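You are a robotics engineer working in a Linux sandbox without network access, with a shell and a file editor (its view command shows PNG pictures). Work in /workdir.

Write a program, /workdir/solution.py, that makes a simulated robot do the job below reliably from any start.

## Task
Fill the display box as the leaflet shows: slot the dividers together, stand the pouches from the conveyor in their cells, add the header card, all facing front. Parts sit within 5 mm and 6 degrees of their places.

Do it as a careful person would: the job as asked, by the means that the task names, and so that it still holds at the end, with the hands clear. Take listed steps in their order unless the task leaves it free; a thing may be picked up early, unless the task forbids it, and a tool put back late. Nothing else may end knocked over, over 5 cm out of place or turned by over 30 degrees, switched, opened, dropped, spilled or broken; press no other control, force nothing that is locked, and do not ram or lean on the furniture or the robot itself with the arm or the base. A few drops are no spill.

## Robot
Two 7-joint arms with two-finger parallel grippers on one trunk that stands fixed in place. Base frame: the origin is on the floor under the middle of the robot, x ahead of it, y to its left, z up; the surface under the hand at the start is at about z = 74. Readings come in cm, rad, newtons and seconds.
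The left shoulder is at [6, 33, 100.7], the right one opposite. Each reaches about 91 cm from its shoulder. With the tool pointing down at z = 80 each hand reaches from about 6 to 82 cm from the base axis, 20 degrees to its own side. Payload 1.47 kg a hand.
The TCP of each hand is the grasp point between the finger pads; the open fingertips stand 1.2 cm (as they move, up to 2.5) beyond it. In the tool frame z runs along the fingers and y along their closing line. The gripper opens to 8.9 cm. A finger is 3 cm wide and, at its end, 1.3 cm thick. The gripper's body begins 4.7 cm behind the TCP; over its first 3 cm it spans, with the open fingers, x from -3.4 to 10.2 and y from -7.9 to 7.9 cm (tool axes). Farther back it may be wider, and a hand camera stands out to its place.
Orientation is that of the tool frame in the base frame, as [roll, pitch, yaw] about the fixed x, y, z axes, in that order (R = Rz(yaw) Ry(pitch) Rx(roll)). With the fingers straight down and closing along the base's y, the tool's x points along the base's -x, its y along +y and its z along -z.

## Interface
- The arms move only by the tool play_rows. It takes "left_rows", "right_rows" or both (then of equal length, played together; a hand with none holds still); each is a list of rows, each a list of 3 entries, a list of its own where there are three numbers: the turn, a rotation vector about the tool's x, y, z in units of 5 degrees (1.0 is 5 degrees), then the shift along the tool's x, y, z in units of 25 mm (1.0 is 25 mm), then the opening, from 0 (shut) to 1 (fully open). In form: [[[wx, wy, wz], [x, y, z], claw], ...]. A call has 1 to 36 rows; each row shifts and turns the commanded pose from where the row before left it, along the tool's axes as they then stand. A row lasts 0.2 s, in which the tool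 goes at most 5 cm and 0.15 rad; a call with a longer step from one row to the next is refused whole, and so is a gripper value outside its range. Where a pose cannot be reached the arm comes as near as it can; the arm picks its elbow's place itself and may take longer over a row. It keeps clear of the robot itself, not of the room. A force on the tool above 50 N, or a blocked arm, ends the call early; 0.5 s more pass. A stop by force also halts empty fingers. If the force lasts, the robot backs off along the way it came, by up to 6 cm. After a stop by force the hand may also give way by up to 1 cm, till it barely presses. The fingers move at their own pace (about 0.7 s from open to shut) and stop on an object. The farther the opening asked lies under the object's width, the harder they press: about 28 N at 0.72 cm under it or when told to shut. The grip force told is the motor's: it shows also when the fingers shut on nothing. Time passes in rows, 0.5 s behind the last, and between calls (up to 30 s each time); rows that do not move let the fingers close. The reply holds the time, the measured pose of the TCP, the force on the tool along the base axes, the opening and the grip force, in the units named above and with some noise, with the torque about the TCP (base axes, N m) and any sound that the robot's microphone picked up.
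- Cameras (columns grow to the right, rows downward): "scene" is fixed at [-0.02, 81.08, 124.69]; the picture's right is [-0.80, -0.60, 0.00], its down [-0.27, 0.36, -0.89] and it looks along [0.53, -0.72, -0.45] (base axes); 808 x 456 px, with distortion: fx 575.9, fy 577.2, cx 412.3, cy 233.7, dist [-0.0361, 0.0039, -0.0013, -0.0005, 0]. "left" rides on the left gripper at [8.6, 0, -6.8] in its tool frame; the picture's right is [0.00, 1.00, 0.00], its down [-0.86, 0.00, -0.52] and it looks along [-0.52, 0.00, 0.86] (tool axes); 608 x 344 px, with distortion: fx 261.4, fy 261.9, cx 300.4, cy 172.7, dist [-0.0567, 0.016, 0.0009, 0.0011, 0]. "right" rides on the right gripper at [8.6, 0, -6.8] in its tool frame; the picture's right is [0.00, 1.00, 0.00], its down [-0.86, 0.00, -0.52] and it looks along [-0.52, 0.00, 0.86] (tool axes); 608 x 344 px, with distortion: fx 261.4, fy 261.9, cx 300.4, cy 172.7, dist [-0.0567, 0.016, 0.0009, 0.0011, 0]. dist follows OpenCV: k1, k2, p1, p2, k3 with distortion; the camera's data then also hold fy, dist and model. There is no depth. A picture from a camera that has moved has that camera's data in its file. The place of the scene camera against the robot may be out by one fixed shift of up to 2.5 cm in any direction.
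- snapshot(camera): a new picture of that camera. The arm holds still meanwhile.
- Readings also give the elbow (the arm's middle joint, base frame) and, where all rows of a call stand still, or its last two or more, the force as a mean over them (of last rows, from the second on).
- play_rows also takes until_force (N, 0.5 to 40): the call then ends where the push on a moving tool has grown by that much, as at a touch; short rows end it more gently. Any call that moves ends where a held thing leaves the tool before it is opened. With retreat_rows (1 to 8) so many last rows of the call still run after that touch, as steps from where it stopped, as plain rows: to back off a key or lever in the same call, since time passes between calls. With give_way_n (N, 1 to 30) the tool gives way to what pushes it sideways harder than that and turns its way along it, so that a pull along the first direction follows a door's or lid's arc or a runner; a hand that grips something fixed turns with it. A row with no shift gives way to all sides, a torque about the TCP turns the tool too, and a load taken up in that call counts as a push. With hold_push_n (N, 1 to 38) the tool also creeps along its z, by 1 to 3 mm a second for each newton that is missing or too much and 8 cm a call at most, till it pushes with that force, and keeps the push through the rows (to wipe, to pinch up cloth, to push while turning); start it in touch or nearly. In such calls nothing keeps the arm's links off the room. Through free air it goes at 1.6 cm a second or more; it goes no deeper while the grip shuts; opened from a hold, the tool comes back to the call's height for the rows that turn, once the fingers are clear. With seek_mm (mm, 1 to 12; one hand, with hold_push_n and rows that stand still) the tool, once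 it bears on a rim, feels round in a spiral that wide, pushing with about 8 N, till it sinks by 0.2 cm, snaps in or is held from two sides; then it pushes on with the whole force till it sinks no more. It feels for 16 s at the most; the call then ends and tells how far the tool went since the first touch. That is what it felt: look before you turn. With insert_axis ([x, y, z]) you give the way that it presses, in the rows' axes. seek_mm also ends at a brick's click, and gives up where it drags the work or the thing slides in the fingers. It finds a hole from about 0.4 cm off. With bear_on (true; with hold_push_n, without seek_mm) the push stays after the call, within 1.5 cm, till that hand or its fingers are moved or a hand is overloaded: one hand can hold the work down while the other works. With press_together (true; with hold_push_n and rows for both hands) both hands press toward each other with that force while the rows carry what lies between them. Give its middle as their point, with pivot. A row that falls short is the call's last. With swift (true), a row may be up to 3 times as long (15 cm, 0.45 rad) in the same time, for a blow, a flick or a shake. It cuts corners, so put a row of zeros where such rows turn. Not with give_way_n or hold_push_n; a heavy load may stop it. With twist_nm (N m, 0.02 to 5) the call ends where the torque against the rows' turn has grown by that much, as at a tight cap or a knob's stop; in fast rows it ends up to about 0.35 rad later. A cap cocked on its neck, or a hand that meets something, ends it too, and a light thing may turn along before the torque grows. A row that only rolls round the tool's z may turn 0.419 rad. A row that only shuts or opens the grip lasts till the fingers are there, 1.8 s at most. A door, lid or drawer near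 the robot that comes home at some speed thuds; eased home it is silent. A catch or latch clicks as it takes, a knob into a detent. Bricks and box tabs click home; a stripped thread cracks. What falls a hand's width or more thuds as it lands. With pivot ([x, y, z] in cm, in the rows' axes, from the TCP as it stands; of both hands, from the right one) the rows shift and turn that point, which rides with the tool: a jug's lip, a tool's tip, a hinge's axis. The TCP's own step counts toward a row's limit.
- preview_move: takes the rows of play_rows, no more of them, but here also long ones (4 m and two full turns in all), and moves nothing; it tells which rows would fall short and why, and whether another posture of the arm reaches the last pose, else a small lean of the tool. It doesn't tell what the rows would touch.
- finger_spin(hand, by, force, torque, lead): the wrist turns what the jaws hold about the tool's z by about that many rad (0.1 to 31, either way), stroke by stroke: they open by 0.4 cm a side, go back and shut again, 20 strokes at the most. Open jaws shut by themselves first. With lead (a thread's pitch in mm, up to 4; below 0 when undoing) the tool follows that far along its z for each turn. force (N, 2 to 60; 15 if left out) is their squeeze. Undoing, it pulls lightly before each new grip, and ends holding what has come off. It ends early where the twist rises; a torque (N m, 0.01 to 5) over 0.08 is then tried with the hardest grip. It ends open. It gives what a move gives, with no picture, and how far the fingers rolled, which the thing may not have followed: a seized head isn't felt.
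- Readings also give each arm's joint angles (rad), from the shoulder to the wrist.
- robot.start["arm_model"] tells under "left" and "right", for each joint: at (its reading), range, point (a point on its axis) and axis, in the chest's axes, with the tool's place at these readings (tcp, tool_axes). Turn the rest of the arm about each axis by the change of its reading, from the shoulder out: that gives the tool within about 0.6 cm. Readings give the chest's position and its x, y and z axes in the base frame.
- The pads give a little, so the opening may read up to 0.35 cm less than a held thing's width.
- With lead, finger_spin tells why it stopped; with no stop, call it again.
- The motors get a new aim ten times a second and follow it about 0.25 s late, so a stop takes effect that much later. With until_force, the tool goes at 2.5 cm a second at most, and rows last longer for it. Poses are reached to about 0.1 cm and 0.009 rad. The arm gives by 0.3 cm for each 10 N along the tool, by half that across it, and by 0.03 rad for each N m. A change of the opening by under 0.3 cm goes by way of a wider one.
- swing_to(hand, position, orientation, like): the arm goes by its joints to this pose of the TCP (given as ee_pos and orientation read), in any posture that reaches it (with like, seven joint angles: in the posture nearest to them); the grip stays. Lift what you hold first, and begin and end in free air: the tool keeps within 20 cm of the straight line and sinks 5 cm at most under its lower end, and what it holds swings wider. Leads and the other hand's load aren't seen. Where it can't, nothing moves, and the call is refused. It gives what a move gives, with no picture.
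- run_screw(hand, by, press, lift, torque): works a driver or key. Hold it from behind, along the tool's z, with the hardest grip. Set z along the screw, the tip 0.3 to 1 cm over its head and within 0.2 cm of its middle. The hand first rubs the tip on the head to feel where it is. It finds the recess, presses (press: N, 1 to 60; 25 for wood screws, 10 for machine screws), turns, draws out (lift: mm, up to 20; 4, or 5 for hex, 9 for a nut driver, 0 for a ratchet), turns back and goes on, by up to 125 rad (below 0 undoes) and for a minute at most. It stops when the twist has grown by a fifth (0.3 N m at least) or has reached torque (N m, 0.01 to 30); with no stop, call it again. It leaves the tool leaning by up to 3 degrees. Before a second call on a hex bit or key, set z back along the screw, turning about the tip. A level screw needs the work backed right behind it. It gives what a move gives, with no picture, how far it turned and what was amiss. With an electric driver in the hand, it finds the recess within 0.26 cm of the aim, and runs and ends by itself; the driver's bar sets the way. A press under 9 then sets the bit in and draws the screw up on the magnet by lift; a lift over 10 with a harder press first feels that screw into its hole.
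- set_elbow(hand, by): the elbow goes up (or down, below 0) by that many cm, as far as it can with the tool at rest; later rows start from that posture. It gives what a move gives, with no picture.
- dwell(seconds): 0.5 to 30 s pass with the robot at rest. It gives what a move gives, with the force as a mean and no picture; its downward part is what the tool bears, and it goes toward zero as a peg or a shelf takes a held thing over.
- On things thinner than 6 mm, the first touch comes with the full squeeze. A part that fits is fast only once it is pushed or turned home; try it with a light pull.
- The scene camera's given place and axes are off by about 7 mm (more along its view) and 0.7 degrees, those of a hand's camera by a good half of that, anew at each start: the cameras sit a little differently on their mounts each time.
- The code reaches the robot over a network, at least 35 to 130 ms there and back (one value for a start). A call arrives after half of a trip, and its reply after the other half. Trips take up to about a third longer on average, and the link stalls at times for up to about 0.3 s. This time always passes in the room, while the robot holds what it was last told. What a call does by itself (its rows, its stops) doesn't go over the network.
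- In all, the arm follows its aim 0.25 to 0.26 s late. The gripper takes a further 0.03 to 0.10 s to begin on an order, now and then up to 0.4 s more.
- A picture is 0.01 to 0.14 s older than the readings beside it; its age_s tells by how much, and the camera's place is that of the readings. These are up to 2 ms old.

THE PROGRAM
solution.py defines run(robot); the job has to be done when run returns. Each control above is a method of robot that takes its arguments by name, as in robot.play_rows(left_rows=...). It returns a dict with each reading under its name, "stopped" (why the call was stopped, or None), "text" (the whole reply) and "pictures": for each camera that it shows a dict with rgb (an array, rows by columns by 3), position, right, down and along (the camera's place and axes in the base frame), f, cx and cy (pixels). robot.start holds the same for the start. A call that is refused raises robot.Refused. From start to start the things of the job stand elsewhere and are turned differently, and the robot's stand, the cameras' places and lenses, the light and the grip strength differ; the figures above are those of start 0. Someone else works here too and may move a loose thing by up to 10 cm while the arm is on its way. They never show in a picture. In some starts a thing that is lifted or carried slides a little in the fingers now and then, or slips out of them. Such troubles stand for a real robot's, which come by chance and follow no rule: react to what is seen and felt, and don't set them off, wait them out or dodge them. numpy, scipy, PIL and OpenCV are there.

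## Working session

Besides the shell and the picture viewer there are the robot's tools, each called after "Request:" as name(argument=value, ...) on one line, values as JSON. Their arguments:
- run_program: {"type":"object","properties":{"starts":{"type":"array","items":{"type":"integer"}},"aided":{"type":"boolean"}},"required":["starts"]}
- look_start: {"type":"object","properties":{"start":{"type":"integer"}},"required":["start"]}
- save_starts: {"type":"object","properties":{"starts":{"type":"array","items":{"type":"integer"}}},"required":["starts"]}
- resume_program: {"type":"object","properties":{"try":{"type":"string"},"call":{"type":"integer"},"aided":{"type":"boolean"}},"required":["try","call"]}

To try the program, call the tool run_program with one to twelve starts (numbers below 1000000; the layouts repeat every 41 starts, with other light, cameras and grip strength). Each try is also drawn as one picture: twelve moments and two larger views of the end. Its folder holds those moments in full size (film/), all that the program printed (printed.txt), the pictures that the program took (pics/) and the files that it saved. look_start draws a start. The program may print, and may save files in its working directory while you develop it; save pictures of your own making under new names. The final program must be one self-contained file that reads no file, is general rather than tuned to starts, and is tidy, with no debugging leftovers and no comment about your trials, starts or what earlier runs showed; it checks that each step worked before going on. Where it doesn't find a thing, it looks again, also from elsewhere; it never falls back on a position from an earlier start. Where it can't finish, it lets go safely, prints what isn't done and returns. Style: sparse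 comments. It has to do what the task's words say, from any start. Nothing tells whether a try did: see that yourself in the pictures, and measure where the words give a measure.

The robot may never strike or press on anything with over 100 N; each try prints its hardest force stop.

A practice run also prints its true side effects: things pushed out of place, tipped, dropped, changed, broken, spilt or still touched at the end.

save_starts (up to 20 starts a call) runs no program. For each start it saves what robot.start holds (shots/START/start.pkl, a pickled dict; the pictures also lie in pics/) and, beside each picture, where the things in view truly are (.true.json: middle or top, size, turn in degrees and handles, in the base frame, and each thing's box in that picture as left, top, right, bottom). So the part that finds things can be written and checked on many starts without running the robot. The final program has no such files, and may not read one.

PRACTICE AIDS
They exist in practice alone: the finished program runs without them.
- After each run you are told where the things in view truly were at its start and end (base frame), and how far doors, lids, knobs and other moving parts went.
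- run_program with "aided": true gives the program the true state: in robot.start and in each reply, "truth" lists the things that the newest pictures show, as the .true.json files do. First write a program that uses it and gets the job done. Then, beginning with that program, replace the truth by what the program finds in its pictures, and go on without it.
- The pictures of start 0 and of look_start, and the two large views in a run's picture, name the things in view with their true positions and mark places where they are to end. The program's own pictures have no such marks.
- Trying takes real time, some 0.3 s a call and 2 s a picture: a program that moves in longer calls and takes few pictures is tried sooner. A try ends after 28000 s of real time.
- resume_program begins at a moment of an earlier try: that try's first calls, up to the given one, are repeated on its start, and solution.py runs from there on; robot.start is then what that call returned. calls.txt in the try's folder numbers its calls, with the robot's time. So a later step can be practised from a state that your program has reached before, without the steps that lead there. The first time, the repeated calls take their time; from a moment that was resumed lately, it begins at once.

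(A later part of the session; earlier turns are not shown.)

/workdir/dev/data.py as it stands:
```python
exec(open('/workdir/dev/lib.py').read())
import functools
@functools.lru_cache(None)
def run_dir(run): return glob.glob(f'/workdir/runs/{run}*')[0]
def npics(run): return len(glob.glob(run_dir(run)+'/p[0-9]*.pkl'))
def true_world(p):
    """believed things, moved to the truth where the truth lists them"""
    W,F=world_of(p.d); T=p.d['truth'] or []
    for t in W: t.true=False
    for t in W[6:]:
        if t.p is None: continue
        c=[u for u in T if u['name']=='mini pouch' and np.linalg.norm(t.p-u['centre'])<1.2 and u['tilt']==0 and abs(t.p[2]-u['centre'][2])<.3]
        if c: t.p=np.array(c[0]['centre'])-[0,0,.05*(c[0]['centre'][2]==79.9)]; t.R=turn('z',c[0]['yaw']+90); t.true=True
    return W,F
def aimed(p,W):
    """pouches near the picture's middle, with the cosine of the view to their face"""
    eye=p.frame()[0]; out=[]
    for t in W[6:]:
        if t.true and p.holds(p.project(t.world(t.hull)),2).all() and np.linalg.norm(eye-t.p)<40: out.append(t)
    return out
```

```bash
cd /workdir && cat src/g_job.py
```

```text
Plan = collections.namedtuple("Plan", "cost arm grasp coming going goal put")


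class Job(Workplace):
    def assign(self):
        """Gives each part its place in the box's frame, and the order of the leaflet."""
        def across(thing):
            return self.box.local(thing.p)

        longs, shorts = (sorted(self.cards[k:k + 2], key=lambda t: across(t)[0]) for k in (0, 2))
        for k, sign in enumerate((1, -1)):
            longs[k].place = np.array([sign * ROW_PITCH / 2, 0, FLOOR + 2.75]), EYE3
            shorts[k].place = np.array([0, sign * COLUMN_PITCH / 2, FLOOR + 2.75]), turn("z", 90)
        rows = [[], [], []]
        for column, flavour in enumerate(FLAVOURS):
            same = sorted((t for t in self.pouches if flavour in t.colours), key=lambda t: -across(t)[1])
            for row, pouch in enumerate(same):
                pouch.place = np.array([(1 - row) * ROW_PITCH, (1 - column) * COLUMN_PITCH, FLOOR + 5.5]), EYE3
                rows[row].append(pouch)
        for thing in self.cards + self.pouches:
            thing.home = thing.p, thing.R
        header = self.cards[4]
        header.place = np.array([BACK_FACE - 0.25, 0, FLOOR + 9]), EYE3
        return longs + shorts + [t for row in rows for t in sorted(row, key=lambda t: abs(across(t)[1]))] + [header]

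    def goals(self, thing):
        """The part's place in the base frame; a divider may go either way round."""
        p, R = self.box.world(thing.place[0]), self.box.R @ thing.place[1]
        return [(p, R), (p, R @ turn("z", 180))] if "divider" in thing.kind else [(p, R)]

    def in_place(self, thing, within):
        return any(np.linalg.norm(thing.p - p) < within and angle_between(thing.R, R) < 11 * within for p, R in self.goals(thing))

    def endings(self, thing, arm):
        """The grasps with which this arm can put the part in its place: (grasps, costs, openings, goal) for each way round."""
        grasps, rise = top_pinches(thing.kind), self.entry(thing)[0][0][2] + 2
        for goal in self.goals(thing):
            going = grasps.opening(*goal, self.surroundings(thing))
            cost = grasps.cost + arm.effort(grasps.poses(arm, *goal), rise)
            able = (going > 0) & np.isfinite(cost)
            if able.any():
                yield grasps[able], cost[able], np.minimum(going[able], 2.2), goal

    def beginnings(self, thing, arm, grasps, whim):
        """For each grasp, the cost of taking the part with it, and the opening to come with."""
        cost = arm.effort(grasps.poses(arm, thing.p, thing.R)) + 0.5 * (arm is not self.arm)
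        coming, able = np.zeros(len(cost)), np.isfinite(cost)
        coming[able] = grasps[able].opening(thing.p, thing.R, self.surroundings(thing, self.arms))
        return np.where(coming > 0, cost + whim * self.rng.random(len(cost)), np.inf), coming

    def direct_plan(self, thing, whim):
        """The easiest way to take the part and put it in its place with one hand. whim varies the choice."""
        plans = []
        for arm in (arm for arm in self.arms if not arm.load):
            for grasps, ending, going, goal in self.endings(thing, arm):
                cost, coming = self.beginnings(thing, arm, grasps, whim)
                cost += ending + 0.003 * np.abs(grasps.poses(arm, *goal) - grasps.poses(arm, thing.p, thing.R))[:, 3:].sum(1)
                k = cost.argmin()
                plans += [Plan(cost[k], arm, grasps[k], coming[k], going[k], goal, self.insert)] * bool(np.isfinite(cost[k]))
        return min(plans, key=lambda plan: plan.cost, default=None)

    def meeting_effort(self, arm, poses):
        """As the arm's effort, for a tool that has to come from its own side."""
        return arm.effort(poses) + 8 * np.maximum(0.4 + arm.side * attitude(poses)[..., 1, 2], 0)

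    def drop_hazard(self, p):
        """Grows where a part that fell from there would miss the table, or land behind the belt."""
        x = self.bench.local(p)[..., 0]
        return 0.5 * np.maximum(np.maximum(-5.5 - x, x - BELT_MIDDLE - 2), 0)

    def offers(self, thing, arm):
        """Free poses, low and not over the box, in which the arm could hold a part out to the other one; and their costs."""
        n = 5000
        p = self.rng.uniform([-8, -40, 10], [22, 40, 30], (n, 3))
        poses = arm.poses(self.bench.world(p), attitude(self.rng.uniform([0, -65, -65], [360, 65, 65], (n, 3))))
        cost = self.meeting_effort(arm, poses) + 0.12 * p[:, 2] + 2 * ((p[:, 0] < 13) & (np.abs(p[:, 1]) < 18))
        best = np.argsort(cost)[:900]
        best = best[clearance(hand_blocks(FULL_OPEN), poses[best], self.surroundings(thing)) > 1.9]
        return poses[best], cost[best]

    def first_grasps(self, thing, arm, whim):
        """The best ways to pick up a fallen part, as (cost, grasp, opening)."""
        if arm.load:
            pose = -arm.hold[1].T @ arm.hold[0], arm.hold[1].T
            return [(0, Grasps([(pose, pose, 0)], arm.held_width, ())[0], arm.release)]
        ways = []
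        for grasps in rescue_grasps(thing.kind):
            cost, coming = self.beginnings(thing, arm, grasps, whim)
            cost += grasps.cost
            ways += [(cost[k], grasps[k], coming[k]) for k in np.argsort(cost)[:16] if np.isfinite(cost[k])]
        return ways

    def relay_plan(self, thing, whim):
        """A way to pick the part up with one hand and hold it out so that the other can put it in its place."""
        plans, fixed = [], self.surroundings(thing)
        for arm in self.arms:
            taker, (poses, offering) = self.partner(arm), self.offers(thing, arm)
            endings = list(self.endings(thing, taker))
            for cost, grasp, opening in self.first_grasps(thing, arm, whim):
                R = attitude(poses) @ grasp.held_R.T
                p = poses[:, :3] - R @ grasp.held_p
                cost = cost + offering + 0.03 * np.linalg.norm(p - thing.p, axis=1) + self.drop_hazard(p)
                free = thing.blocks.room(p, R, fixed) > 1.9
                p, R, cost = p[free], R[free], cost[free]
                giver = hand_blocks(opening).placed(grasp.held_p, grasp.held_R)
                for seconds, ending, _, _ in endings:
                    apart = seconds.opening(np.zeros(3), EYE3, giver, 0.6) > 0
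                    for k in [k for k in np.argsort(ending) if apart[k]][:18:3]:
                        total = cost + ending[k] + self.meeting_effort(taker, seconds[k].poses(taker, p, R))
                        best = np.argsort(total)[:25]
                        best = best[total[best] < min((plan.cost for plan in plans), default=np.inf)]
                        plans += [Plan(total[i], arm, grasp, opening, opening, (p[i], R[i]), self.offer)
                                  for i in best[seconds[k].opening(p[best], R[best], fixed, 1.5) > 0]]
        return min(plans, key=lambda plan: plan.cost, default=None)

    def shoves(self, thing):
        """Level shifts by which a push on an edge could move a lying part: (the edge's middle, the shift, its pose then)."""
        fixed = self.surroundings(thing)
        flat = Rot.align_vectors([np.sign(thing.R[2, 0]) * UP], [thing.R[:, 0]])[0].as_matrix() @ thing.R
        for axis, sign, veer in itertools.product((1, 2), (-1, 1), (0, -14, 14)):
            outward = sign * thing.R[:, axis]
            if abs(outward[2]) > 0.7:
                continue
            shifts = np.arange(0, 18.1, 0.5)[:, None] * (turn("z", veer) @ unit(outward * [-1, -1, 0]))
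            room = thing.blocks.room(thing.p + 0.3 * UP + shifts, thing.R, fixed)
            free = np.minimum.accumulate(room) > np.clip(room[0] - 0.15, -0.4, 0.05)
            fall = fixed.hit(thing.p + 0.3 * UP + shifts, -UP, 0)
            free &= (fall < 7) & (self.bench.local(thing.p + shifts)[:, 0] > TABLE_EDGE + 3.5)
            for k in np.flatnonzero(free)[:2:-4]:
                rest = thing.p + shifts[k] + (0.3 + thing.half[0] - fall[k]) * UP
                lies_flat = thing.kind != "pouch" and thing.blocks.room(rest + 0.2 * UP, flat, fixed)[0] > 0.1
                yield thing.p + thing.half[axis] * outward, shifts[k], (rest, flat) if lies_flat else (thing.p + shifts[k], thing.R)

    def stroke(self, thing, edge, shift):
        """The best way to make that push with shut fingers: (cost, arm, first pose, last pose)."""
        fixed, way = self.surroundings(thing), unit(shift)
        aside, hand = np.cross(UP, way), hand_blocks(0)
        options = []
        for yaw, forward, lean, offset in itertools.product((0, 90, 180, 270), (0, 20), (0, -15, 15), (0, -0.9, 0.9)):
            R = spun(forward * aside) @ spun(lean * way) @ np.array([way, aside, UP]).T @ turn("z", yaw) @ DOWN
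            tip = cuboid(-1.5, 1.5, -1.3, 1.3, finger_tip(0), finger_tip(0)) @ R.T
            p = edge + offset * aside - tip.mean(0) - (0.7 + ((tip - tip.mean(0)) @ way).max()) * way
            floor = edge[2] + 0.5 - fixed.hit(p + tip + 0.5 * UP, -UP, 0).min()
            p[2] = max(floor, edge[2] - 1.1) - tip[:, 2].min()
            track = p + np.linspace(0, 1, 8)[:, None] * (shift + 0.7 * way)
            bites = hand.room(p + 1.2 * way + 0.12 * UP, R, thing.solid())[0] < 0
            if bites and hand.room(track + 0.45 * UP, R, fixed).min() > 0.4:
                room = min(hand.room(track, R, Blocks.joined(t.solid() for t in self.others(thing) if t is not self.bench)).min(), 1.5)
                cost = 0.05 * (forward + 2 * abs(lean)) + abs(offset) + 3 * (1.5 - room) if room > 0.6 else np.inf
                for arm in self.arms:
                    poses = arm.poses(track, np.tile(R, (len(track), 1, 1)), arm.bearing(track[4]) + 180)
                    options.append((cost + arm.effort(poses).max(), arm, poses[0], poses[-1]))
        return min(options, key=lambda option: option[0], default=(np.inf,))

    def shove(self, thing):
        """Pushes a lying part to where it can be gripped, or at least into the open."""
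        here, options = (thing.p, thing.R), []
        tall = Blocks.joined(t.solid() for t in self.others(thing) if t is not self.bench)
        for edge, shift, there in list(self.shoves(thing)):
            cost, *stroke = self.stroke(thing, edge, shift)
            if np.isfinite(cost):
                thing.p, thing.R = there
                grips = [way[0] for arm in self.arms for way in self.first_grasps(thing, arm, 0)]
                cost += min(grips) - 2 * np.log(len(grips)) if grips else 30 - 2 * thing.solid().gaps(tall, 6).min() + 4 * self.rng.random()
                options.append((cost + 0.1 * np.linalg.norm(shift), *stroke, there))
                thing.p, thing.R = here
        for _, arm, first, last, there in sorted(options, key=lambda option: option[0])[:3]:
            self.use(arm)
            arm.opening = 0
            if self.travel(arm, raised(first, 4)):
                arm.move(raised(first, 0.8), step=0.6, until_force=3)
                arm.move(raised(first, -0.15), step=0.08, until_force=2)
                if arm.aim[2] < first[2] + 0.3:
                    arm.move(np.r_[last[:2], arm.aim[2], last[3:]], step=0.4, until_force=7)
                    thing.p, thing.R = there
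                arm.move(arm.aim + 0.4 * unit(first - last), raised(arm.aim + 0.4 * unit(first - last), 4.5), step=1)
                return True
        return False

    def take(self, thing, pictures, plan):
        """Comes up to the part, looks once more and grips it. A hand that held it out lets go."""
        arm, grasp = plan.arm, plan.grasp
        self.use(arm)
        arm.opening = plan.coming
        planned = grasp.poses(arm, thing.p, thing.R)
        if not self.travel(arm, backed(planned, 4)):
            return False
        close = self.snap(arm, thing)
        if not self.has_stayed(thing, close):
            return False
        if thing.kind != "pouch":
            refine(thing, pictures + [close], self.others(thing), 0.5 * (thing.play if self.is_standing(thing) else ANYHOW))
        if self.is_standing(thing) and not self.in_box(thing):
            thing.home = thing.p, thing.R
        pose = grasp.poses(arm, thing.p, thing.R)
        if np.abs(pose - planned)[:3].max() > 1.2 or not arm.move(backed(pose, 3), pose, step=0.6, until_force=5):
            arm.move(backed(arm.aim, 3))
            return False
        arm.settle(pose, 0.12)
        if grasp.plunge:
            arm.move(backed(arm.aim, -grasp.plunge), step=0.1, until_force=4)
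        width = arm.grip(0)
        if not max(0.1, grasp.width - 1.2) < width < grasp.width + 0.9 + angle_between(grasp.R, grasp.held_R) / 25:
            arm.release = plan.coming
            self.let_go(arm)
            return False
        p, R = arm.frame()
        miss = ((thing.p - p) @ R + grasp.p @ grasp.R) * [1, 0, 1]
        giver, self.grips = self.holder(), self.grips + 1
        arm.load, arm.hold = thing, (miss - grasp.held_p @ grasp.held_R, grasp.held_R.T)
        arm.held_width, arm.release = min(width, grasp.width + 0.3), plan.going
        if giver:
            self.let_go(giver)
            self.park(giver)
        return True

    def follow_load(self, arm):
        p, R = arm.frame()
        arm.load.p, arm.load.R = p + R @ arm.hold[0], R @ arm.hold[1]

    def holding_at(self, arm, p, R):
        """The tool's pose that has its load at this pose."""
        tool = R @ arm.hold[1].T
        return arm.poses(p - tool @ arm.hold[0], tool)

    def carry(self, arm, goal):
        """Lifts the load clear and takes it to the goal, low over what is beneath; a load that starts aslant, by feel."""
        def toll(p):
            x, _, z = np.moveaxis(self.bench.local(p - tool_above), -1, 0)
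            return 1 + 0.25 * np.maximum(z - BELT_TOP * (x > 15), 0) + self.drop_hazard(p - tool_above)

        thing = arm.load
        load, obstacles = thing.blocks.placed(*arm.hold), self.obstacles(arm, thing)
        for retry in (False, True):
            self.follow_load(arm)
            tool_above = arm.frame()[0] - [*thing.p[:2], TABLE + thing.foot()]
            guard = {"until_force": 10} if retry or thing.R[2, 2] < 0.99 else {}
            heights = np.arange(1.5, 20, 0.5)
            lifts = np.array([raised(arm.aim, h) for h in heights])
            room = np.minimum(clearance(load, lifts, obstacles), MARGIN)
            lifted = lifts[np.argmax(np.minimum(room, 4 * room) - 0.08 * heights - 3 * np.maximum(arm.strain(lifts), 0))]
            corners = Router(arm, lifted, goal, Blocks.joined([hand_blocks(arm.held_width), load]), obstacles, toll).corners()
            if arm.move(lifted, step=1) and corners is not None and arm.move(*corners, step=2.5, **guard):
                return True
            if arm.has_lost():
                break
        return False

    def lower(self, arm, seat, steps, force):
        """Down to the seat by way of these offsets, steering as it goes. Gives the height at which it was stopped."""
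        for offset in steps:
            step = 0.15 if offset[2] < 0.5 else 0.5
            if not arm.move(seat + np.r_[self.box.R @ offset, 0, 0, 0], step=step, until_force=force):
                break
        return arm.measured()[2] - seat[2]

    def entry(self, thing):
        """The way into the place, as offsets in the box's frame, and the force that ends it."""
        if thing.kind == "pouch":
            return [(0, 0, z) for z in (7, 5.8, 3.5, 1.3, -0.6)], 3
        if thing.kind == "header card":
            return [(-0.5, 0, 8.6), (-0.5, 0, 7.2), (-0.4, 0, 6.3), (0.25, 0, 6.1), (0.22, 0, 4), (0.05, 0, 1.5), (0, 0, -0.5)], 8
        return [(0, 0, z) for z in (7, 6.2, 5.4, 4.6, 3.8, 1.2, -0.5)], 10

    def insert(self, arm, goal):
        """Takes the load to its place and lowers it in; where it catches on the way in, tries a little to the side."""
        thing, (steps, force) = arm.load, self.entry(arm.load)
        way = min(range(len(self.goals(thing))), key=lambda k: angle_between(self.goals(thing)[k][1], goal[1]))
        if not self.carry(arm, self.holding_at(arm, goal[0] + self.box.R @ steps[0], goal[1])):
            return False
        for attempt, nudge in enumerate([(0, 0), (0, 0), (0, 0.15), (0, -0.15), (0.15, 0), (-0.15, 0), (0, 0.3), (0, -0.3)]):
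            if attempt < 2:
                self.follow_load(arm)
                self.track_box(arm)
            p, R = self.goals(thing)[way]
            seat = self.holding_at(arm, p + R @ [*nudge, 0], R)
            hover = seat + np.r_[self.box.R @ steps[0], 0, 0, 0]
            arm.settle(hover)
            height = self.lower(arm, seat, steps[1:], force)
            if arm.has_lost() or height < 1.5:
                return not arm.has_lost()
            arm.move(np.r_[arm.aim[:2], hover[2], arm.aim[3:]], hover, step=1)
        return False

    def press_home(self, arm, thing):
        """Presses on a divider's top edge with shut fingers; true if the edge is as low as it should be."""
        touch = np.r_[self.goals(thing)[0][0] + (thing.half[2] + finger_tip(0)) * UP, arm.aim[3], 0, 0]
        arm.opening = 0
        arm.move(np.r_[touch[:2], arm.aim[2], touch[3:]])
        height = self.lower(arm, touch, [(0, 0, 1.6), (0, 0, 0.6), (0, 0, -0.8)], 8)
        arm.move(raised(touch, max(height, 0) + 3), step=1.5)
        return abs(height) < 0.3

    def offer(self, arm, goal):
        return self.carry(arm, self.holding_at(arm, *goal))

    def put_aside(self, arm):
        """Lowers the load till it touches, where it came from, else on a free spot, at worst where it is; and lets go."""
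        thing, n = arm.load, 300
        fixed, hand = self.surroundings(thing), hand_blocks(arm.release)
        x, level = (np.full(n, BELT_MIDDLE), BELT_TOP) if thing.kind == "pouch" else (self.rng.uniform(-4, 5, n), 0)
        p = self.bench.world(np.c_[x, self.rng.uniform(-52, 52 - 2 * level, n), np.full(n, level + thing.half[2])])
        spots = [(thing.home, 0.3)] + [(spot, 1.9) for spot in zip(p, turn("z", self.rng.uniform(-90, 90, n)))]
        for (p, R), margin in spots:
            pose = self.holding_at(arm, p, R)
            if (np.isfinite(arm.effort(pose)) and clearance(hand, pose, fixed)[0] > 0.2
                    and thing.blocks.room(p + 2.5 * UP, R, fixed)[0] > margin):
                if self.carry(arm, raised(pose, 3)):
                    arm.settle(raised(pose, 3))
                break
        if not arm.has_lost():
            self.follow_load(arm)
            arm.move(raised(arm.aim, -1 - thing.foot()), step=0.25, until_force=3)
        self.follow_load(arm)
        if np.linalg.norm(thing.p - p) < 0.6:
            thing.p, thing.R = p, R
        else:
            thing.fallen = True
        self.let_go(arm)

    def bring(self, thing, plan):
        """Takes the gripped part to the plan's goal, or else puts it aside. Tells whether it should be at the goal."""
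        arm, origin = plan.arm, (thing.p, thing.R)
        arrived = plan.put(arm, plan.goal)
        self.follow_load(arm)
        if arrived and plan.put == self.offer:
            return True
        if not arrived and not arm.has_lost():
            self.put_aside(arm)
            return False
        self.let_go(arm)
        for spot in (plan.goal, origin):
            if plan.put == self.insert and np.linalg.norm((spot[0] - thing.p)[:2]) < 1.5:
                thing.p, thing.R = spot
                return spot is plan.goal
        thing.fallen = True
        return False

    def check_hold(self, arm):
        """Learns from pictures how the part sits in the hand that holds it out. Gives the pictures."""
        thing, pictures = arm.load, []
        self.follow_load(arm)
        for _ in range(2):
            pictures += self.look(thing, pictures)
        arm.play([arm.aim])
        if arm.has_lost():
            self.let_go(arm)
            return self.hunt(thing, pictures)
        squeezed = thing.kind == "pouch" and arm.held_width > 3.8
        for fits in (lambda: self.confirm(thing, pictures, ANYHOW / 2), lambda: self.pin_down(thing, pictures, thing.R)):
            if not squeezed and fits():
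                p, R = arm.frame()
                arm.hold = (thing.p - p) @ R, R.T @ thing.R
                break
            self.follow_load(arm)
        return pictures

    def fit(self, thing):
        """Gets one part into its place, whatever it takes on the way."""
        misses = 0
        for attempt in range(18):
            pictures = self.check_hold(self.holder()) if self.holder() else self.locate(thing)
            if self.in_place(thing, min(0.28 + 0.03 * attempt, 0.4)):
                return
            while self.strayed and not self.holder():
                self.locate(self.strayed[0])
            plan = self.direct_plan(thing, misses) or self.relay_plan(thing, misses)
            if self.holder() and (plan is None or misses % 3 == 2):
                self.put_aside(self.holder())
                misses += 1
            elif plan is None:
                if not self.shove(thing):
                    raise Stuck(f"a {thing.name} can't be reached")
            elif not plan.arm.load and not self.take(thing, pictures, plan):
                misses += 1
            elif self.bring(thing, plan) and plan.put == self.insert and "divider" in thing.kind:
                if self.press_home(plan.arm, thing):
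                    return
                thing.fallen = True
        raise Stuck(f"a {thing.name} won't go into its place")

    def recheck_pouches(self, pouches):
        """Looks over the filled box, and refits the pouches that no longer sit right."""
        for _ in range(3):
            pictures = []
            for pouch in pouches[::2]:
                pictures += self.look(pouch, pictures[-1:], (22, 28))
            for pouch in pouches:
                before = pouch.p, pouch.R
                pouch.done = self.is_standing(pouch) and self.confirm(pouch, pictures, STANDING / 2) and self.in_place(pouch, 0.4)
                if not pouch.done:
                    pouch.p, pouch.R = before
            grips = self.grips
            for pouch in pouches:
                if not pouch.done:
                    self.fit(pouch)
                    pouch.done = True
            if self.grips == grips:
                return

    def work(self):
        self.survey()
        order = self.assign()
        for thing in order:
            if thing.kind == "header card":
                self.recheck_pouches([t for t in order if t.kind == "pouch"])
            grips = self.grips
            self.fit(thing)
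            thing.done = True
        if self.grips > grips + 1:
            self.recheck_pouches([t for t in order if t.kind == "pouch"])

    def withdraw(self):
        """Puts down what is still held and takes both hands clear."""
        if self.holder():
            self.put_aside(self.holder())
        for arm in sorted(self.arms, key=lambda arm: arm is not self.arm):
            self.park(arm)


def run(robot):
    job = Job(robot)
    for step in (job.work, job.withdraw):
        try:
            step()
        except (Stuck, robot.Refused) as trouble:
            print("Stopped:", trouble)
    missing = [thing.name for thing in job.cards + job.pouches if not thing.done]
    print("Not in place: " + ", ".join(missing) if missing else "The display box is filled.")
```

```bash
cd /workdir && cat dev/hook.py dev/inject.py dev/stage.py dev/log.sh dev/brief.sh dev/sub.py; ls; ls tries 2>/dev/null | tail -5
```

```text
# ---- development logging ----
import pickle, time as _time, traceback
np.set_printoptions(precision=2, suppress=True, linewidth=200)
class _Spy:
    def __init__(s, robot):
        s.r = robot; s.start = robot.start; s.Refused = robot.Refused; s.truth = []; s.t = 0; s.n = 0; s.np = 0; s.hooks = []
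        s.note(robot.start)
    def note(s, r):
        s.truth = r.get('truth', s.truth); s.t = r.get('time', s.t)
    def __getattr__(s, k):
        def f(**kw):
            if s.n > _S.get('limit', 1500): raise RuntimeError('call limit')
            r = getattr(s.r, k)(**kw); s.n += 1; s.note(r)
            for u in s.truth:
                if u['name'] == 'display box':
                    b = np.r_[u['centre'], u['yaw'] / 4, u['tilt'] / 4]; b0 = _S.setdefault('box0', b)
                    if np.abs(b - b0).max() > .45: _S['box0'] = b; _log('BOX MOVED', (b - b0).round(1))
            ex = [x for x in r['text'].split('\n') if x.startswith('heard')]
            if ex: _log('HEARD', ex)
            if k == 'snapshot':
                c = kw['camera']; shot = dict(r['pictures'][c]); rgb = shot.pop('rgb'); s.np += 1
                j = _S['job']; a = j.arms[c == 'right']
                cv2.imwrite(f'p{s.np:03d}.png', rgb[:, :, ::-1])
                pickle.dump(dict(shot=shot, truth=r.get('truth'), hand=c, mount=a.mount.copy(), frame=a.frame(), width=float(a.read('width')), call=s.n,
                                 other=j.arms[c == 'left'].solid().__dict__, things=[(t.name, t.p, t.R) for t in [j.box] + j.cards + j.pouches]), open(f'p{s.np:03d}.pkl', 'wb'))
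            if k == 'set_elbow': _log('elbow', kw, r[kw['hand'] + '_elbow'])
            return r
        return f
_S = {}
def _log(*a):
    r = _S['robot']; print(f'{r.t:6.1f} c{r.n} p{r.np}', *a)
_NAMES = {'long divider': 'long', 'short divider': 'short', 'header card': 'header', 'pouch': 'mini pouch', 'box': 'display box'}
def _true(t):
    c = [u for u in _S['robot'].truth if _NAMES[t.kind] in u['name']]
    if t.p is None or not c: return None
    p = t.p + ([.4, 0, 3.7] if t.kind == 'box' else 0)
    return min(c, key=lambda u: np.linalg.norm(p - u['centre'])), p
def _cmp(t):
    if t.p is None: return f'{t.name} None'
    yaw = np.degrees(np.arctan2(t.R[1, 1], t.R[0, 1])) - 180; tilt = np.degrees(np.arccos(np.clip(t.R[2, 2], -1, 1)))
    b = _S['job'].box
    s = f'{t.name} at {b.local(t.p).round(1) if t is not b else t.p} y{wrap(yaw):.0f} t{tilt:.0f}'
    r = _true(t)
    if r: u, p = r; s += f" ERR {p - u['centre']} dy{wrap(yaw - u['yaw']):.0f} T{u['tilt']}"
    return s
def _wrap(cls, name, after):
    f = getattr(cls, name)
    def g(self, *a, **k):
        t0 = _time.process_time(); r = f(self, *a, **k); s = after(self, r, *a, **k)
        if s is not None: _log(name, s, f'[{_time.process_time() - t0:.1f}s]')
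        return r
    setattr(cls, name, g)
def _play(a, r, poses, **k):
    j = np.degrees(a.read('joint angles')); sp, ro, be = a.posture(a.aim)
    if not r and 'left the tool' not in str(a.last['stopped']) and not ('until_force' in k and a.last['stopped']) or (abs(a.roll() - ro) > 25 and abs(a.roll()) > 140):
        return f"{a.name} {'ok' if r else 'FAIL'} {a.last['stopped']} want {poses[-1]} off {a.measured() - poses[-1]} spare {sp:.1f} roll {a.roll():.0f}/{ro:.0f} bend {j[5]:.0f}/{be:.0f}"
_wrap(Arm, 'play', _play)
_wrap(Workplace, 'fit_box', lambda j, r, P, s, **k: f"{r:.2f} {_cmp(j.box)} yaw {np.degrees(np.arctan2(j.box.R[1,0],j.box.R[0,0])):.2f}" + (f" {j.arms[0].mount} {j.arms[1].mount} doubt {j.box.doubt}" if 'mounts' in k else '') if len(P) > 1 or r < .65 else None)
_wrap(Workplace, 'track_box', lambda j, r, a: None)
_wrap(Workplace, 'find_delivered', lambda j, r, t, P: _cmp(t))
_wrap(Workplace, 'confirm', lambda j, r, t, P, *a: None if r else f'NO {_cmp(t)} {np.round(agreement(t, P, j.others(t)), 2)}')
_wrap(Workplace, 'locate', lambda j, r, t, *a: f'{_cmp(t)} doubt {t.doubt[[0,1,4,5]]}')
def _odd(t):
    b = _S['job'].box; o = []
    for u in _S['robot'].truth:
        q = b.local(np.array(u['centre']))
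        if _NAMES[t.kind] in u['name'] and (u['tilt'] > 4 or not any(v is not t and v.p is not None and np.linalg.norm(v.p - u['centre']) < 1 for v in _S['job'].cards + _S['job'].pouches)): o.append(f"{q.round(1)} y{u['yaw']:.0f} T{u['tilt']}")
    return o
_wrap(Workplace, 'search', lambda j, r, t, *a: ' | '.join(f'{s:.0f} {j.box.local(p).round(1)} t{np.degrees(np.arccos(R[2,2])):.0f}' for s, p, R in r[:2]) + f' TRUE {_odd(t)}')
_wrap(Workplace, 'has_stayed', lambda j, r, t, P: None if r else f'NO {_cmp(t)} {np.round(agreement(t, [P], j.others(t)), 2)}')
_wrap(Workplace, 'pin_down', lambda j, r, t, *a: f'{r} {_cmp(t)}')
_wrap(Workplace, 'travel', lambda j, r, a, g: None if r else f'NO {a.name} {a.aim} -> {g}')
_wrap(Workplace, 'look', lambda j, r, t, *a: None if r else f'NO {t.name}')
_wrap(Job, 'relay_plan', lambda j, r, t, w: f'{r and (round(r.cost,1), r.arm.name, r.grasp.width, round(angle_between(r.grasp.R, r.grasp.held_R)), j.box.local(r.goal[0]).round())}'.replace('array','').replace('np.float64',''))
_wrap(Job, 'put_aside', lambda j, r, a: f'{j.box.local(a.aim[:3])}')
_wrap(Job, 'shove', lambda j, r, t: f'{r} {_cmp(t)}')
_wrap(Job, 'check_hold', lambda j, r, a: f'{a.load and _cmp(a.load)}')
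_wrap(Job, 'recheck_pouches', lambda j, r, P: ' '.join(_cmp(t).split('ERR')[-1] for t in P))
_wrap(Job, 'take', lambda j, r, t, P, p: f"{r} {p.arm.name} {p.arm.aim[3:].round()} {_cmp(t)} w{p.arm.read('width')} {[t.name for t in j.strayed] or ''}")
def _held(j, a):
    j.follow_load(a); return f"{_cmp(a.load)} w{a.read('width')}"
_wrap(Job, 'carry', lambda j, r, a, g: f'{r} {_held(j, a)}')
_wrap(Job, 'lower', lambda j, r, a, *x: f"{r:.2f} F{a.read('wrist_force')} " + (_held(j, a) if a.load else ''))
_wrap(Arm, 'grip', lambda a, r, w: (_S.update(gt=_S['robot'].t, gp=a.aim.copy()) if w == 0 else None))
def _slip(a, r):
    if r and _S.get('said') != _S['gt']:
        _S['said'] = _S['gt']; return f"SLIP {a.load.name} after {_S['robot'].t - _S['gt']:.1f} s, moved {(a.measured() - _S['gp'])[:3]}"
_wrap(Arm, 'has_lost', _slip)
_wrap(Router, 'corners', lambda r, c: f'{[_S["job"].box.local(p[:3]).round().tolist() for p in [r.ends[0]] + c]}'.replace('.0', '') if c and r.arm.load and _S.get('routes') else None if c else f'NONE {r.ends} {r.room} {r.strain}')
_Job_init = Job.__init__
def _init(self, robot):
    _S['job'] = self; _Job_init(self, robot)
Job.__init__ = _init
_run = run
def run(robot):
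    _S['robot'] = _Spy(robot)
    try:
        _run(_S['robot'])
    except Exception:
        traceback.print_exc(file=__import__('sys').stdout)
    _log('END cpu', round(_time.process_time()))
    print(' ' * 2500)

# ---- practice only: let go on purpose during a carry ----
_CFG = dict(chance=0.5, only=None, salt=0, times=(2.0, 5.8), kinds='lsph')
_I = dict(rng=None, at=None, tried=set())
_carry = Job.carry
def _carry2(j, arm, goal):
    if _I['rng'] is None: _I['rng'] = np.random.default_rng([int(abs(v) * 100) for v in j.robot.start['left_ee_pos']] + [_CFG['salt']])
    if id(arm.load) not in _I['tried'] and arm.load.kind[0] in _CFG['kinds']:
        _I['tried'].add(id(arm.load))
        if _I['rng'].random() < _CFG['chance']: _I['at'] = _S['gt'] + _I['rng'].uniform(*_CFG['times'])
    r = _carry(j, arm, goal); _I['at'] = None
    return r
Job.carry = _carry2
def _rows(s, **kw):
    f = _Spy.__getattr__(s, 'play_rows'); key = [k for k in kw if k.endswith('_rows')][0]; rows = kw[key]
    if _I['at'] is not None and _I['at'] < s.t + .2 * len(rows) + .5:
        i = int(np.clip((_I['at'] - s.t) / .2 - 1, 0, min(30, len(rows) - 1))); _I['at'] = None; _log('DROP on purpose')
        f(**{key: rows[:i] + [[w, v, .13] for w, v, c in rows[i:i + 2]] + [[[0] * 3, [0] * 3, .13]] * 3})
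        return dict(f(**{key: [[[0] * 3, [0] * 3, 0]]}), stopped='the held thing left the tool')
    return f(**kw)
_Spy.play_rows = _rows
_fit = Job.fit
def _fit2(j, t):
    try: _fit(j, t); _log('FITTED', _cmp(t))
    except Stuck as e:
        _log('STUCK', e, _cmp(t))
        for a in j.arms:
            if a.load: j.put_aside(a)
        if 'divider' in t.kind and _CFG['only'] is None and _CFG.get('strict'): raise
Job.fit = _fit2
_assign = Job.assign
Job.assign = lambda j: [t for k, t in enumerate(_assign(j)) if _CFG['only'] is None or k in _CFG['only']]


# ---- practice only: put a part down somewhere awkward, as if it had slipped ----
_STARTS = {0: [40.3, 22.7, 108.1, 37.5, -11.4, 107.4], 1: [42.8, 34.1, 101.1, 50.1, -2.6, 108.3], 2: [41.3, 20.8, 108.1, 44.5, -12.6, 102.1], 3: [46.8, 37.2, 109.3, 38.8, -5.1, 109.1], 4: [34.8, 18.0, 110.2, 37.6, -10.8, 106.8], 5: [41.7, 20.0, 105.5, 41.7, -20.0, 102.0], 6: [38.3, 26.0, 106.7, 45.0, -10.7, 105.0], 7: [38.7, 30.8, 105.7, 45.1, -10.5, 104.3], 8: [43.5, 15.7, 103.5, 34.1, -19.2, 111.0], 9: [42.6, 18.1, 104.6, 42.1, -19.3, 102.9], 10: [38.0, 9.5, 107.4, 41.6, -20.3, 104.0], 11: [44.0, 14.2, 100.2, 35.1, -60.5, 110.4], 12: [40.2, 23.0, 108.1, 42.7, -17.8, 106.1], 13: [42.5, 18.4, 103.9, 32.9, -62.7, 111.3], 14: [39.1, 24.7, 107.3, 44.7, -12.1, 103.1], 15: [45.5, 34.5, 105.8, 44.5, -12.8, 100.6], 16: [42.9, 17.4, 101.0, 39.5, -24.0, 105.8], 17: [42.4, 18.4, 100.8, 41.0, -21.5, 105.3], 18: [36.3, 28.7, 111.6, 37.3, -11.8, 111.1], 19: [41.2, 21.0, 104.5, 34.7, -18.2, 110.1], 20: [38.0, 26.4, 110.9, 38.0, -9.4, 108.2], 21: [43.7, 23.5, 110.1, 42.1, -19.2, 106.6], 22: [42.6, 32.2, 101.6, 46.1, -4.1, 110.2], 23: [40.9, 21.6, 104.6, 43.0, -17.3, 107.1], 24: [36.9, 13.1, 108.9, 42.7, -17.8, 108.0], 25: [40.2, 23.0, 106.4, 44.6,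 -12.5, 101.8], 26: [40.4, 22.6, 103.9, 43.1, -16.8, 106.9], 27: [36.3, 14.6, 111.6, 42.9, -17.3, 100.6], 28: [40.0, 23.2, 108.0, 44.8, -11.8, 103.2], 29: [38.2, 8.8, 111.5, 41.8, -19.9, 104.5], 30: [46.6, 64.8, 101.1, 41.5, -20.4, 107.2], 31: [35.1, 60.5, 100.8, 41.1, -21.2, 109.2], 32: [40.7, 22.1, 105.9, 37.9, -9.9, 108.2], 33: [38.5, 25.8, 110.8, 37.4, -11.5, 109.6], 34: [42.4, 18.6, 101.5, 41.1, -21.3, 104.2], 35: [35.0, 60.6, 103.7, 41.8, -19.9, 106.5], 36: [43.9, 30.4, 102.2, 38.1, -8.9, 108.0], 37: [35.8, 15.8, 111.2, 42.0, -19.5, 101.7], 38: [36.8, 13.4, 108.3, 41.1, -21.3, 102.6], 39: [39.3, 24.4, 106.9, 45.6, -8.0, 102.0], 40: [35.8, 15.9, 108.7, 42.4, -18.6, 107.6]}
_STAGE = {}
_G = dict(todo=None, order=None)
_assign = Job.assign
def _assign2(j):
    order = _assign(j); s = j.robot.start; here = np.r_[s['left_ee_pos'], s['right_ee_pos']]
    n = min(_STARTS, key=lambda k: np.abs(here - _STARTS[k]).sum()); plan = _STAGE[n]; _log('START', n)
    _G['todo'] = {id(order[k]): v for k, v in plan.items() if v}
    return [order[k] for k in plan]
Job.assign = _assign2
_carry = Job.carry
def _carry2(j, arm, goal):
    spec = _G['todo'].pop(id(arm.load), None); t = arm.load
    if spec is None: return _carry(j, arm, goal)
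    x, y, foot, yaw, lean = spec; best = None
    for flip in (0, 180):
        R = j.box.R @ turn('z', yaw + flip) @ turn('y', lean * (-1 if flip else 1)); low = t.hull[np.argsort(t.hull @ R[2])[:2]].mean(0) * [0, 0, 1]
        p = j.box.world(np.array([x, y, foot])) - R @ low; pose = j.holding_at(arm, p, R); c = arm.strain(pose) + 3 * bool(flip) * (t.kind in ('pouch', 'header card'))
        if best is None or c < best[0]: best = c, pose
    r = _carry(j, arm, raised(best[1], 2)) and arm.move(best[1], step=1); j.follow_load(arm); _log('STAGED', r, spec)
    arm.load = None; arm.grip(3.5); arm.move(backed(arm.aim, 4.5), step=2); arm.grip(0); arm.load = t
    return False
Job.carry = _carry2
_fit = Job.fit
def _fit2(j, t):
    try: _fit(j, t); _log('FITTED', _cmp(t))
    except Stuck as e:
        _log('STUCK', e, _cmp(t))
        for a in j.arms:
            if a.load: j.put_aside(a)
Job.fit = _fit2
_beginnings = Job.beginnings
def _beginnings2(j, t, arm, *a):
    cost, coming = _beginnings(j, t, arm, *a); spec = _G['todo'].get(id(t))
    return cost + (20 if spec and arm.side * (spec[1] + j.box.p[1]) < 0 else 0), coming
Job.beginnings = _beginnings2
#!/bin/bash
# log.sh run: the lines that tell of drops and recovery
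for r in /workdir/runs/$1*; do echo "== $(basename $r)"; grep -v '^ *$' $r/printed.txt | grep -v " lower \| carry \| locate \|take True.* w0\.[23][0-9]* *\[\|find_delivered\| elbow \|fit_box\|DROP on${X:+\|$X}" | sed 's/doubt.*\] \[/[/; s/ \[[0-9.]*s\]$//; s/  */ /g; s/ divider at//; s/ pouch at//; s/^ *[0-9.]* c[0-9]* //; s/\[ /[/g' | cut -c1-${W:-170} | tail -${N:-45}; done
#!/bin/bash
# brief.sh run: only the unusual lines
for r in /workdir/runs/$1*; do echo "== $(basename $r)"; grep -v '^ *$' $r/printed.txt | grep -v ' lower \| carry True\| locate \|take True\|find_delivered\| elbow \|fit_box\|left the tool' | cut -c1-${2:-220} | tail -${3:-25}; done
def sub(f,*pairs):
    f='/workdir/'+f; s=open(f).read()
    for a,b in pairs:
        assert s.count(a)==1,(f,a,s.count(a)); s=s.replace(a,b)
    open(f,'w').write(s)
def cut(f,a,b,new=''):
    f='/workdir/'+f; s=open(f).read(); i=s.index(a); j=s.index(b,i) if b else len(s); open(f,'w').write(s[:i]+new+s[j:])
build.sh
dev
old
pics
runs
shots
solution.py
src
start0
summ.py
```

```bash
cd /workdir && rm -rf old/src_ctx6 && cp -r src old/src_ctx6 && ls runs | tail -5 && grep -h " lower " runs/019*/printed.txt | grep divider | cut -c1-150 | head -24; cat dev/t16.py dev/replan.py
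```

```text
021_start28
021_start29
021_start30
021_start31
022_start26
 192.6 c86 p27 lower 0.66 F[-0.5 -0.6  0.8] long divider at [ 0.3 30.7  4.1] y-89 t1 ERR [ 0.1  -0.02 -2.58] dy1 T12 w0.34 [0.0s]
 234.0 c109 p31 lower 4.85 F[ 0.  -0.1  2.3] long divider at [-2.3 -0.3  7.8] y90 t1 ERR [ 0.04 -0.16 -3.08] dy-0 T11 w0.27 [0.0s]
 240.5 c116 p32 lower 4.85 F[ 0.1 -0.1  3.1] long divider at [-2.2 -0.2  7.9] y90 t1 ERR [-0.05 -0.08 -3.13] dy-0 T12 w0.27 [0.0s]
 247.7 c123 p32 lower 4.73 F[-0.2  0.2  2. ] long divider at [-2.2 -0.6  7.7] y90 t1 ERR [ 0.05 -0.12 -3.14] dy-0 T11 w0.27 [0.0s]
 255.7 c131 p32 lower 4.78 F[-0.1  0.1  1.8] long divider at [-2.2 -0.3  7.7] y90 t1 ERR [ 0.06 -0.12 -3.12] dy-0 T11 w0.27 [0.0s]
 262.8 c138 p32 lower 4.84 F[1.3 0.4 3.4] long divider at [-2.5 -0.2  7.9] y90 t0 ERR [-0.04 -0.17 -3.11] dy0 T12 w0.27 [0.0s]
 270.8 c146 p32 lower 4.76 F[0.1 1.1 2.2] long divider at [-2.1 -0.4  7.7] y90 t1 ERR [ 0.   -0.16 -3.08] dy-0 T11 w0.27 [0.0s]
 277.3 c152 p32 lower 4.72 F[-0.2  0.2  2.2] long divider at [-2.3 -0.7  7.6] y90 t1 ERR [-0.02 -0.17 -3.07] dy-0 T11 w0.27 [0.0s]
 283.6 c158 p32 lower 4.87 F[0.6 0.5 1.5] long divider at [-2.2  0.1  7.9] y90 t0 ERR [-0.03 -0.09 -3.17] dy1 T12 w0.27 [0.0s]
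 300.5 c164 p32 lower 0.14 F[ 0.3 -0.2 -0.6] long divider at [-0.  30.5  3.7] y-90 t0 ERR [ 0.02  0.1  -3.15] dy0 T13 w0.27 [0.0s]
 450.5 c234 p49 lower 0.75 F[-0.6 -0.7  1.3] short divider at [0.  4.1 3.8] y-0 t0 ERR [-0.16 -0.03 -0.05] dy-0 T0 w0.29 [0.0s]
 158.6 c69 p25 lower 1.63 F[-2.   0.7  1.5] long divider at [-5.6 30.8  5.2] y-90 t1 ERR [1.18 0.12 2.48] dy0 T28 w0.42 [0.0s]
 234.0 c104 p32 lower 0.01 F[-1.4 -3.9  9. ] long divider at [-2.3  0.1  3.1] y-90 t0 ERR [-0.02  0.04  0.01] dy0 T0 w0.29 [0.0s]
 385.6 c171 p47 lower 0.02 F[-2.1 -2.8  7.6] short divider at [-0.   4.   3.1] y0 t0 ERR [0.02 0.03 0.02] dy-180 T0 w0.27 [0.0s]
import sys; sys.argv=['x','021_start29']
exec(open('/workdir/dev/replan.py').read())
def case(run,ks,idx):
    j,W=job_at(run,ks[0]); t=W[idx]; P=[run_pic(run,k) for k in ks]
    tr=[u for u in P[0].d['truth'] if t.kind.split()[0] in u['name'] and not any(o.p is not None and o is not t and np.linalg.norm(o.p-u['centre'])<.8 for o in W)]
    return j,W,t,P,tr
def desc(j,p,R): return f"{j.box.local(p).round(2)} y{wrap(np.degrees(np.arctan2(R[1,1],R[0,1]))-180):.0f} t{np.degrees(np.arccos(R[2,2])):.0f}"
def wire(P,t,p,R,scale=2):
    im=cv2.resize(np.clip(P.image[:,:,::-1],0,255).astype(np.uint8),None,fx=scale,fy=scale,interpolation=cv2.INTER_CUBIC)
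    for u in P.project(p+t.rim[:,:3]@R.T): cv2.circle(im,tuple(((u+.5)*scale).astype(int).tolist()),1,(0,255,0),-1)
    return im
if __name__=='__main__':
  ims=[]
  for run,ks in (('021_start27',(28,29)),('021_start28',(43,44)),('021_start29',(35,36)),('021_start31',(34,35))):
    d=run_pic(run,ks[0]).d; idx=[i for i,x in enumerate(d['things']) if x[1] is None][0]
    j,W,t,P,tr=case(run,ks,idx); t0=time.time()
    r=j.search(t,P,(None,EYE3)); print(run,[(j.box.local(np.array(u['centre'])).round(1),u['yaw'],u['tilt']) for u in tr],'%.1fs'%(time.time()-t0))
    for s,p,R in r[:4]: print('   %.0f'%s,desc(j,p,R))
    E=Evidence(t,P,j.others(t)); w=E.creased[0][2].max(0).astype(np.float32)
    ims.append(np.hstack([wire(P[0],t,*r[0][1:],1),cv2.cvtColor(np.clip(100+60*w,0,255).astype(np.uint8),cv2.COLOR_GRAY2BGR)]))
  cv2.imwrite('dev/v.png',np.vstack(ims))
# replan.py run pic index [x y z yaw tiltaxis...]: plans from the believed state saved with a picture
s=open('/workdir/dev/data.py').read(); exec(s)
class R_:
    start=pickle.load(open(f"/workdir/shots/{int(run_dir(sys.argv[1]).split('start')[1])%41}/start.pkl",'rb'))
def job_at(run,k):
    j=Job(R_); W,F=world_of(next(d for d in (pickle.load(open(f"{run_dir(run)}/p{n:03d}.pkl","rb")) for n in range(17,40)) if all(x[1] is not None for x in d["things"]))); j.box,j.fixtures,j.cards,j.pouches=W[0],F,W[1:6],W[6:]; j.bench,_,j.panel=F; j.unsurveyed=Blocks.spanning(); j.assign()
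    for t,(n,p,R) in zip(W,run_pic(run,k).d['things']): t.p,t.R=p,R
    return j,W
def show_plan(j,t,r): print(r and (r.put.__name__,round(r.cost,1), r.arm.name, r.grasp.width, r.grasp.poses(r.arm, t.p, t.R)[3:].round(), r.grasp.poses(r.arm, *r.goal).round(), r.grasp.p))
if sys.argv[0].endswith('replan.py'):
    j,W=job_at(sys.argv[1],int(sys.argv[2])); t=W[int(sys.argv[3])]; print(t.name,j.box.local(t.p),t.R[:,2])
    for flip in (0,180):
        t.R=t.R@turn('y',flip); t0=time.time(); show_plan(j,t,j.direct_plan(t,0)); show_plan(j,t,j.relay_plan(t,0)); print([len(j.first_grasps(t,a,0)) for a in j.arms],time.time()-t0)
```

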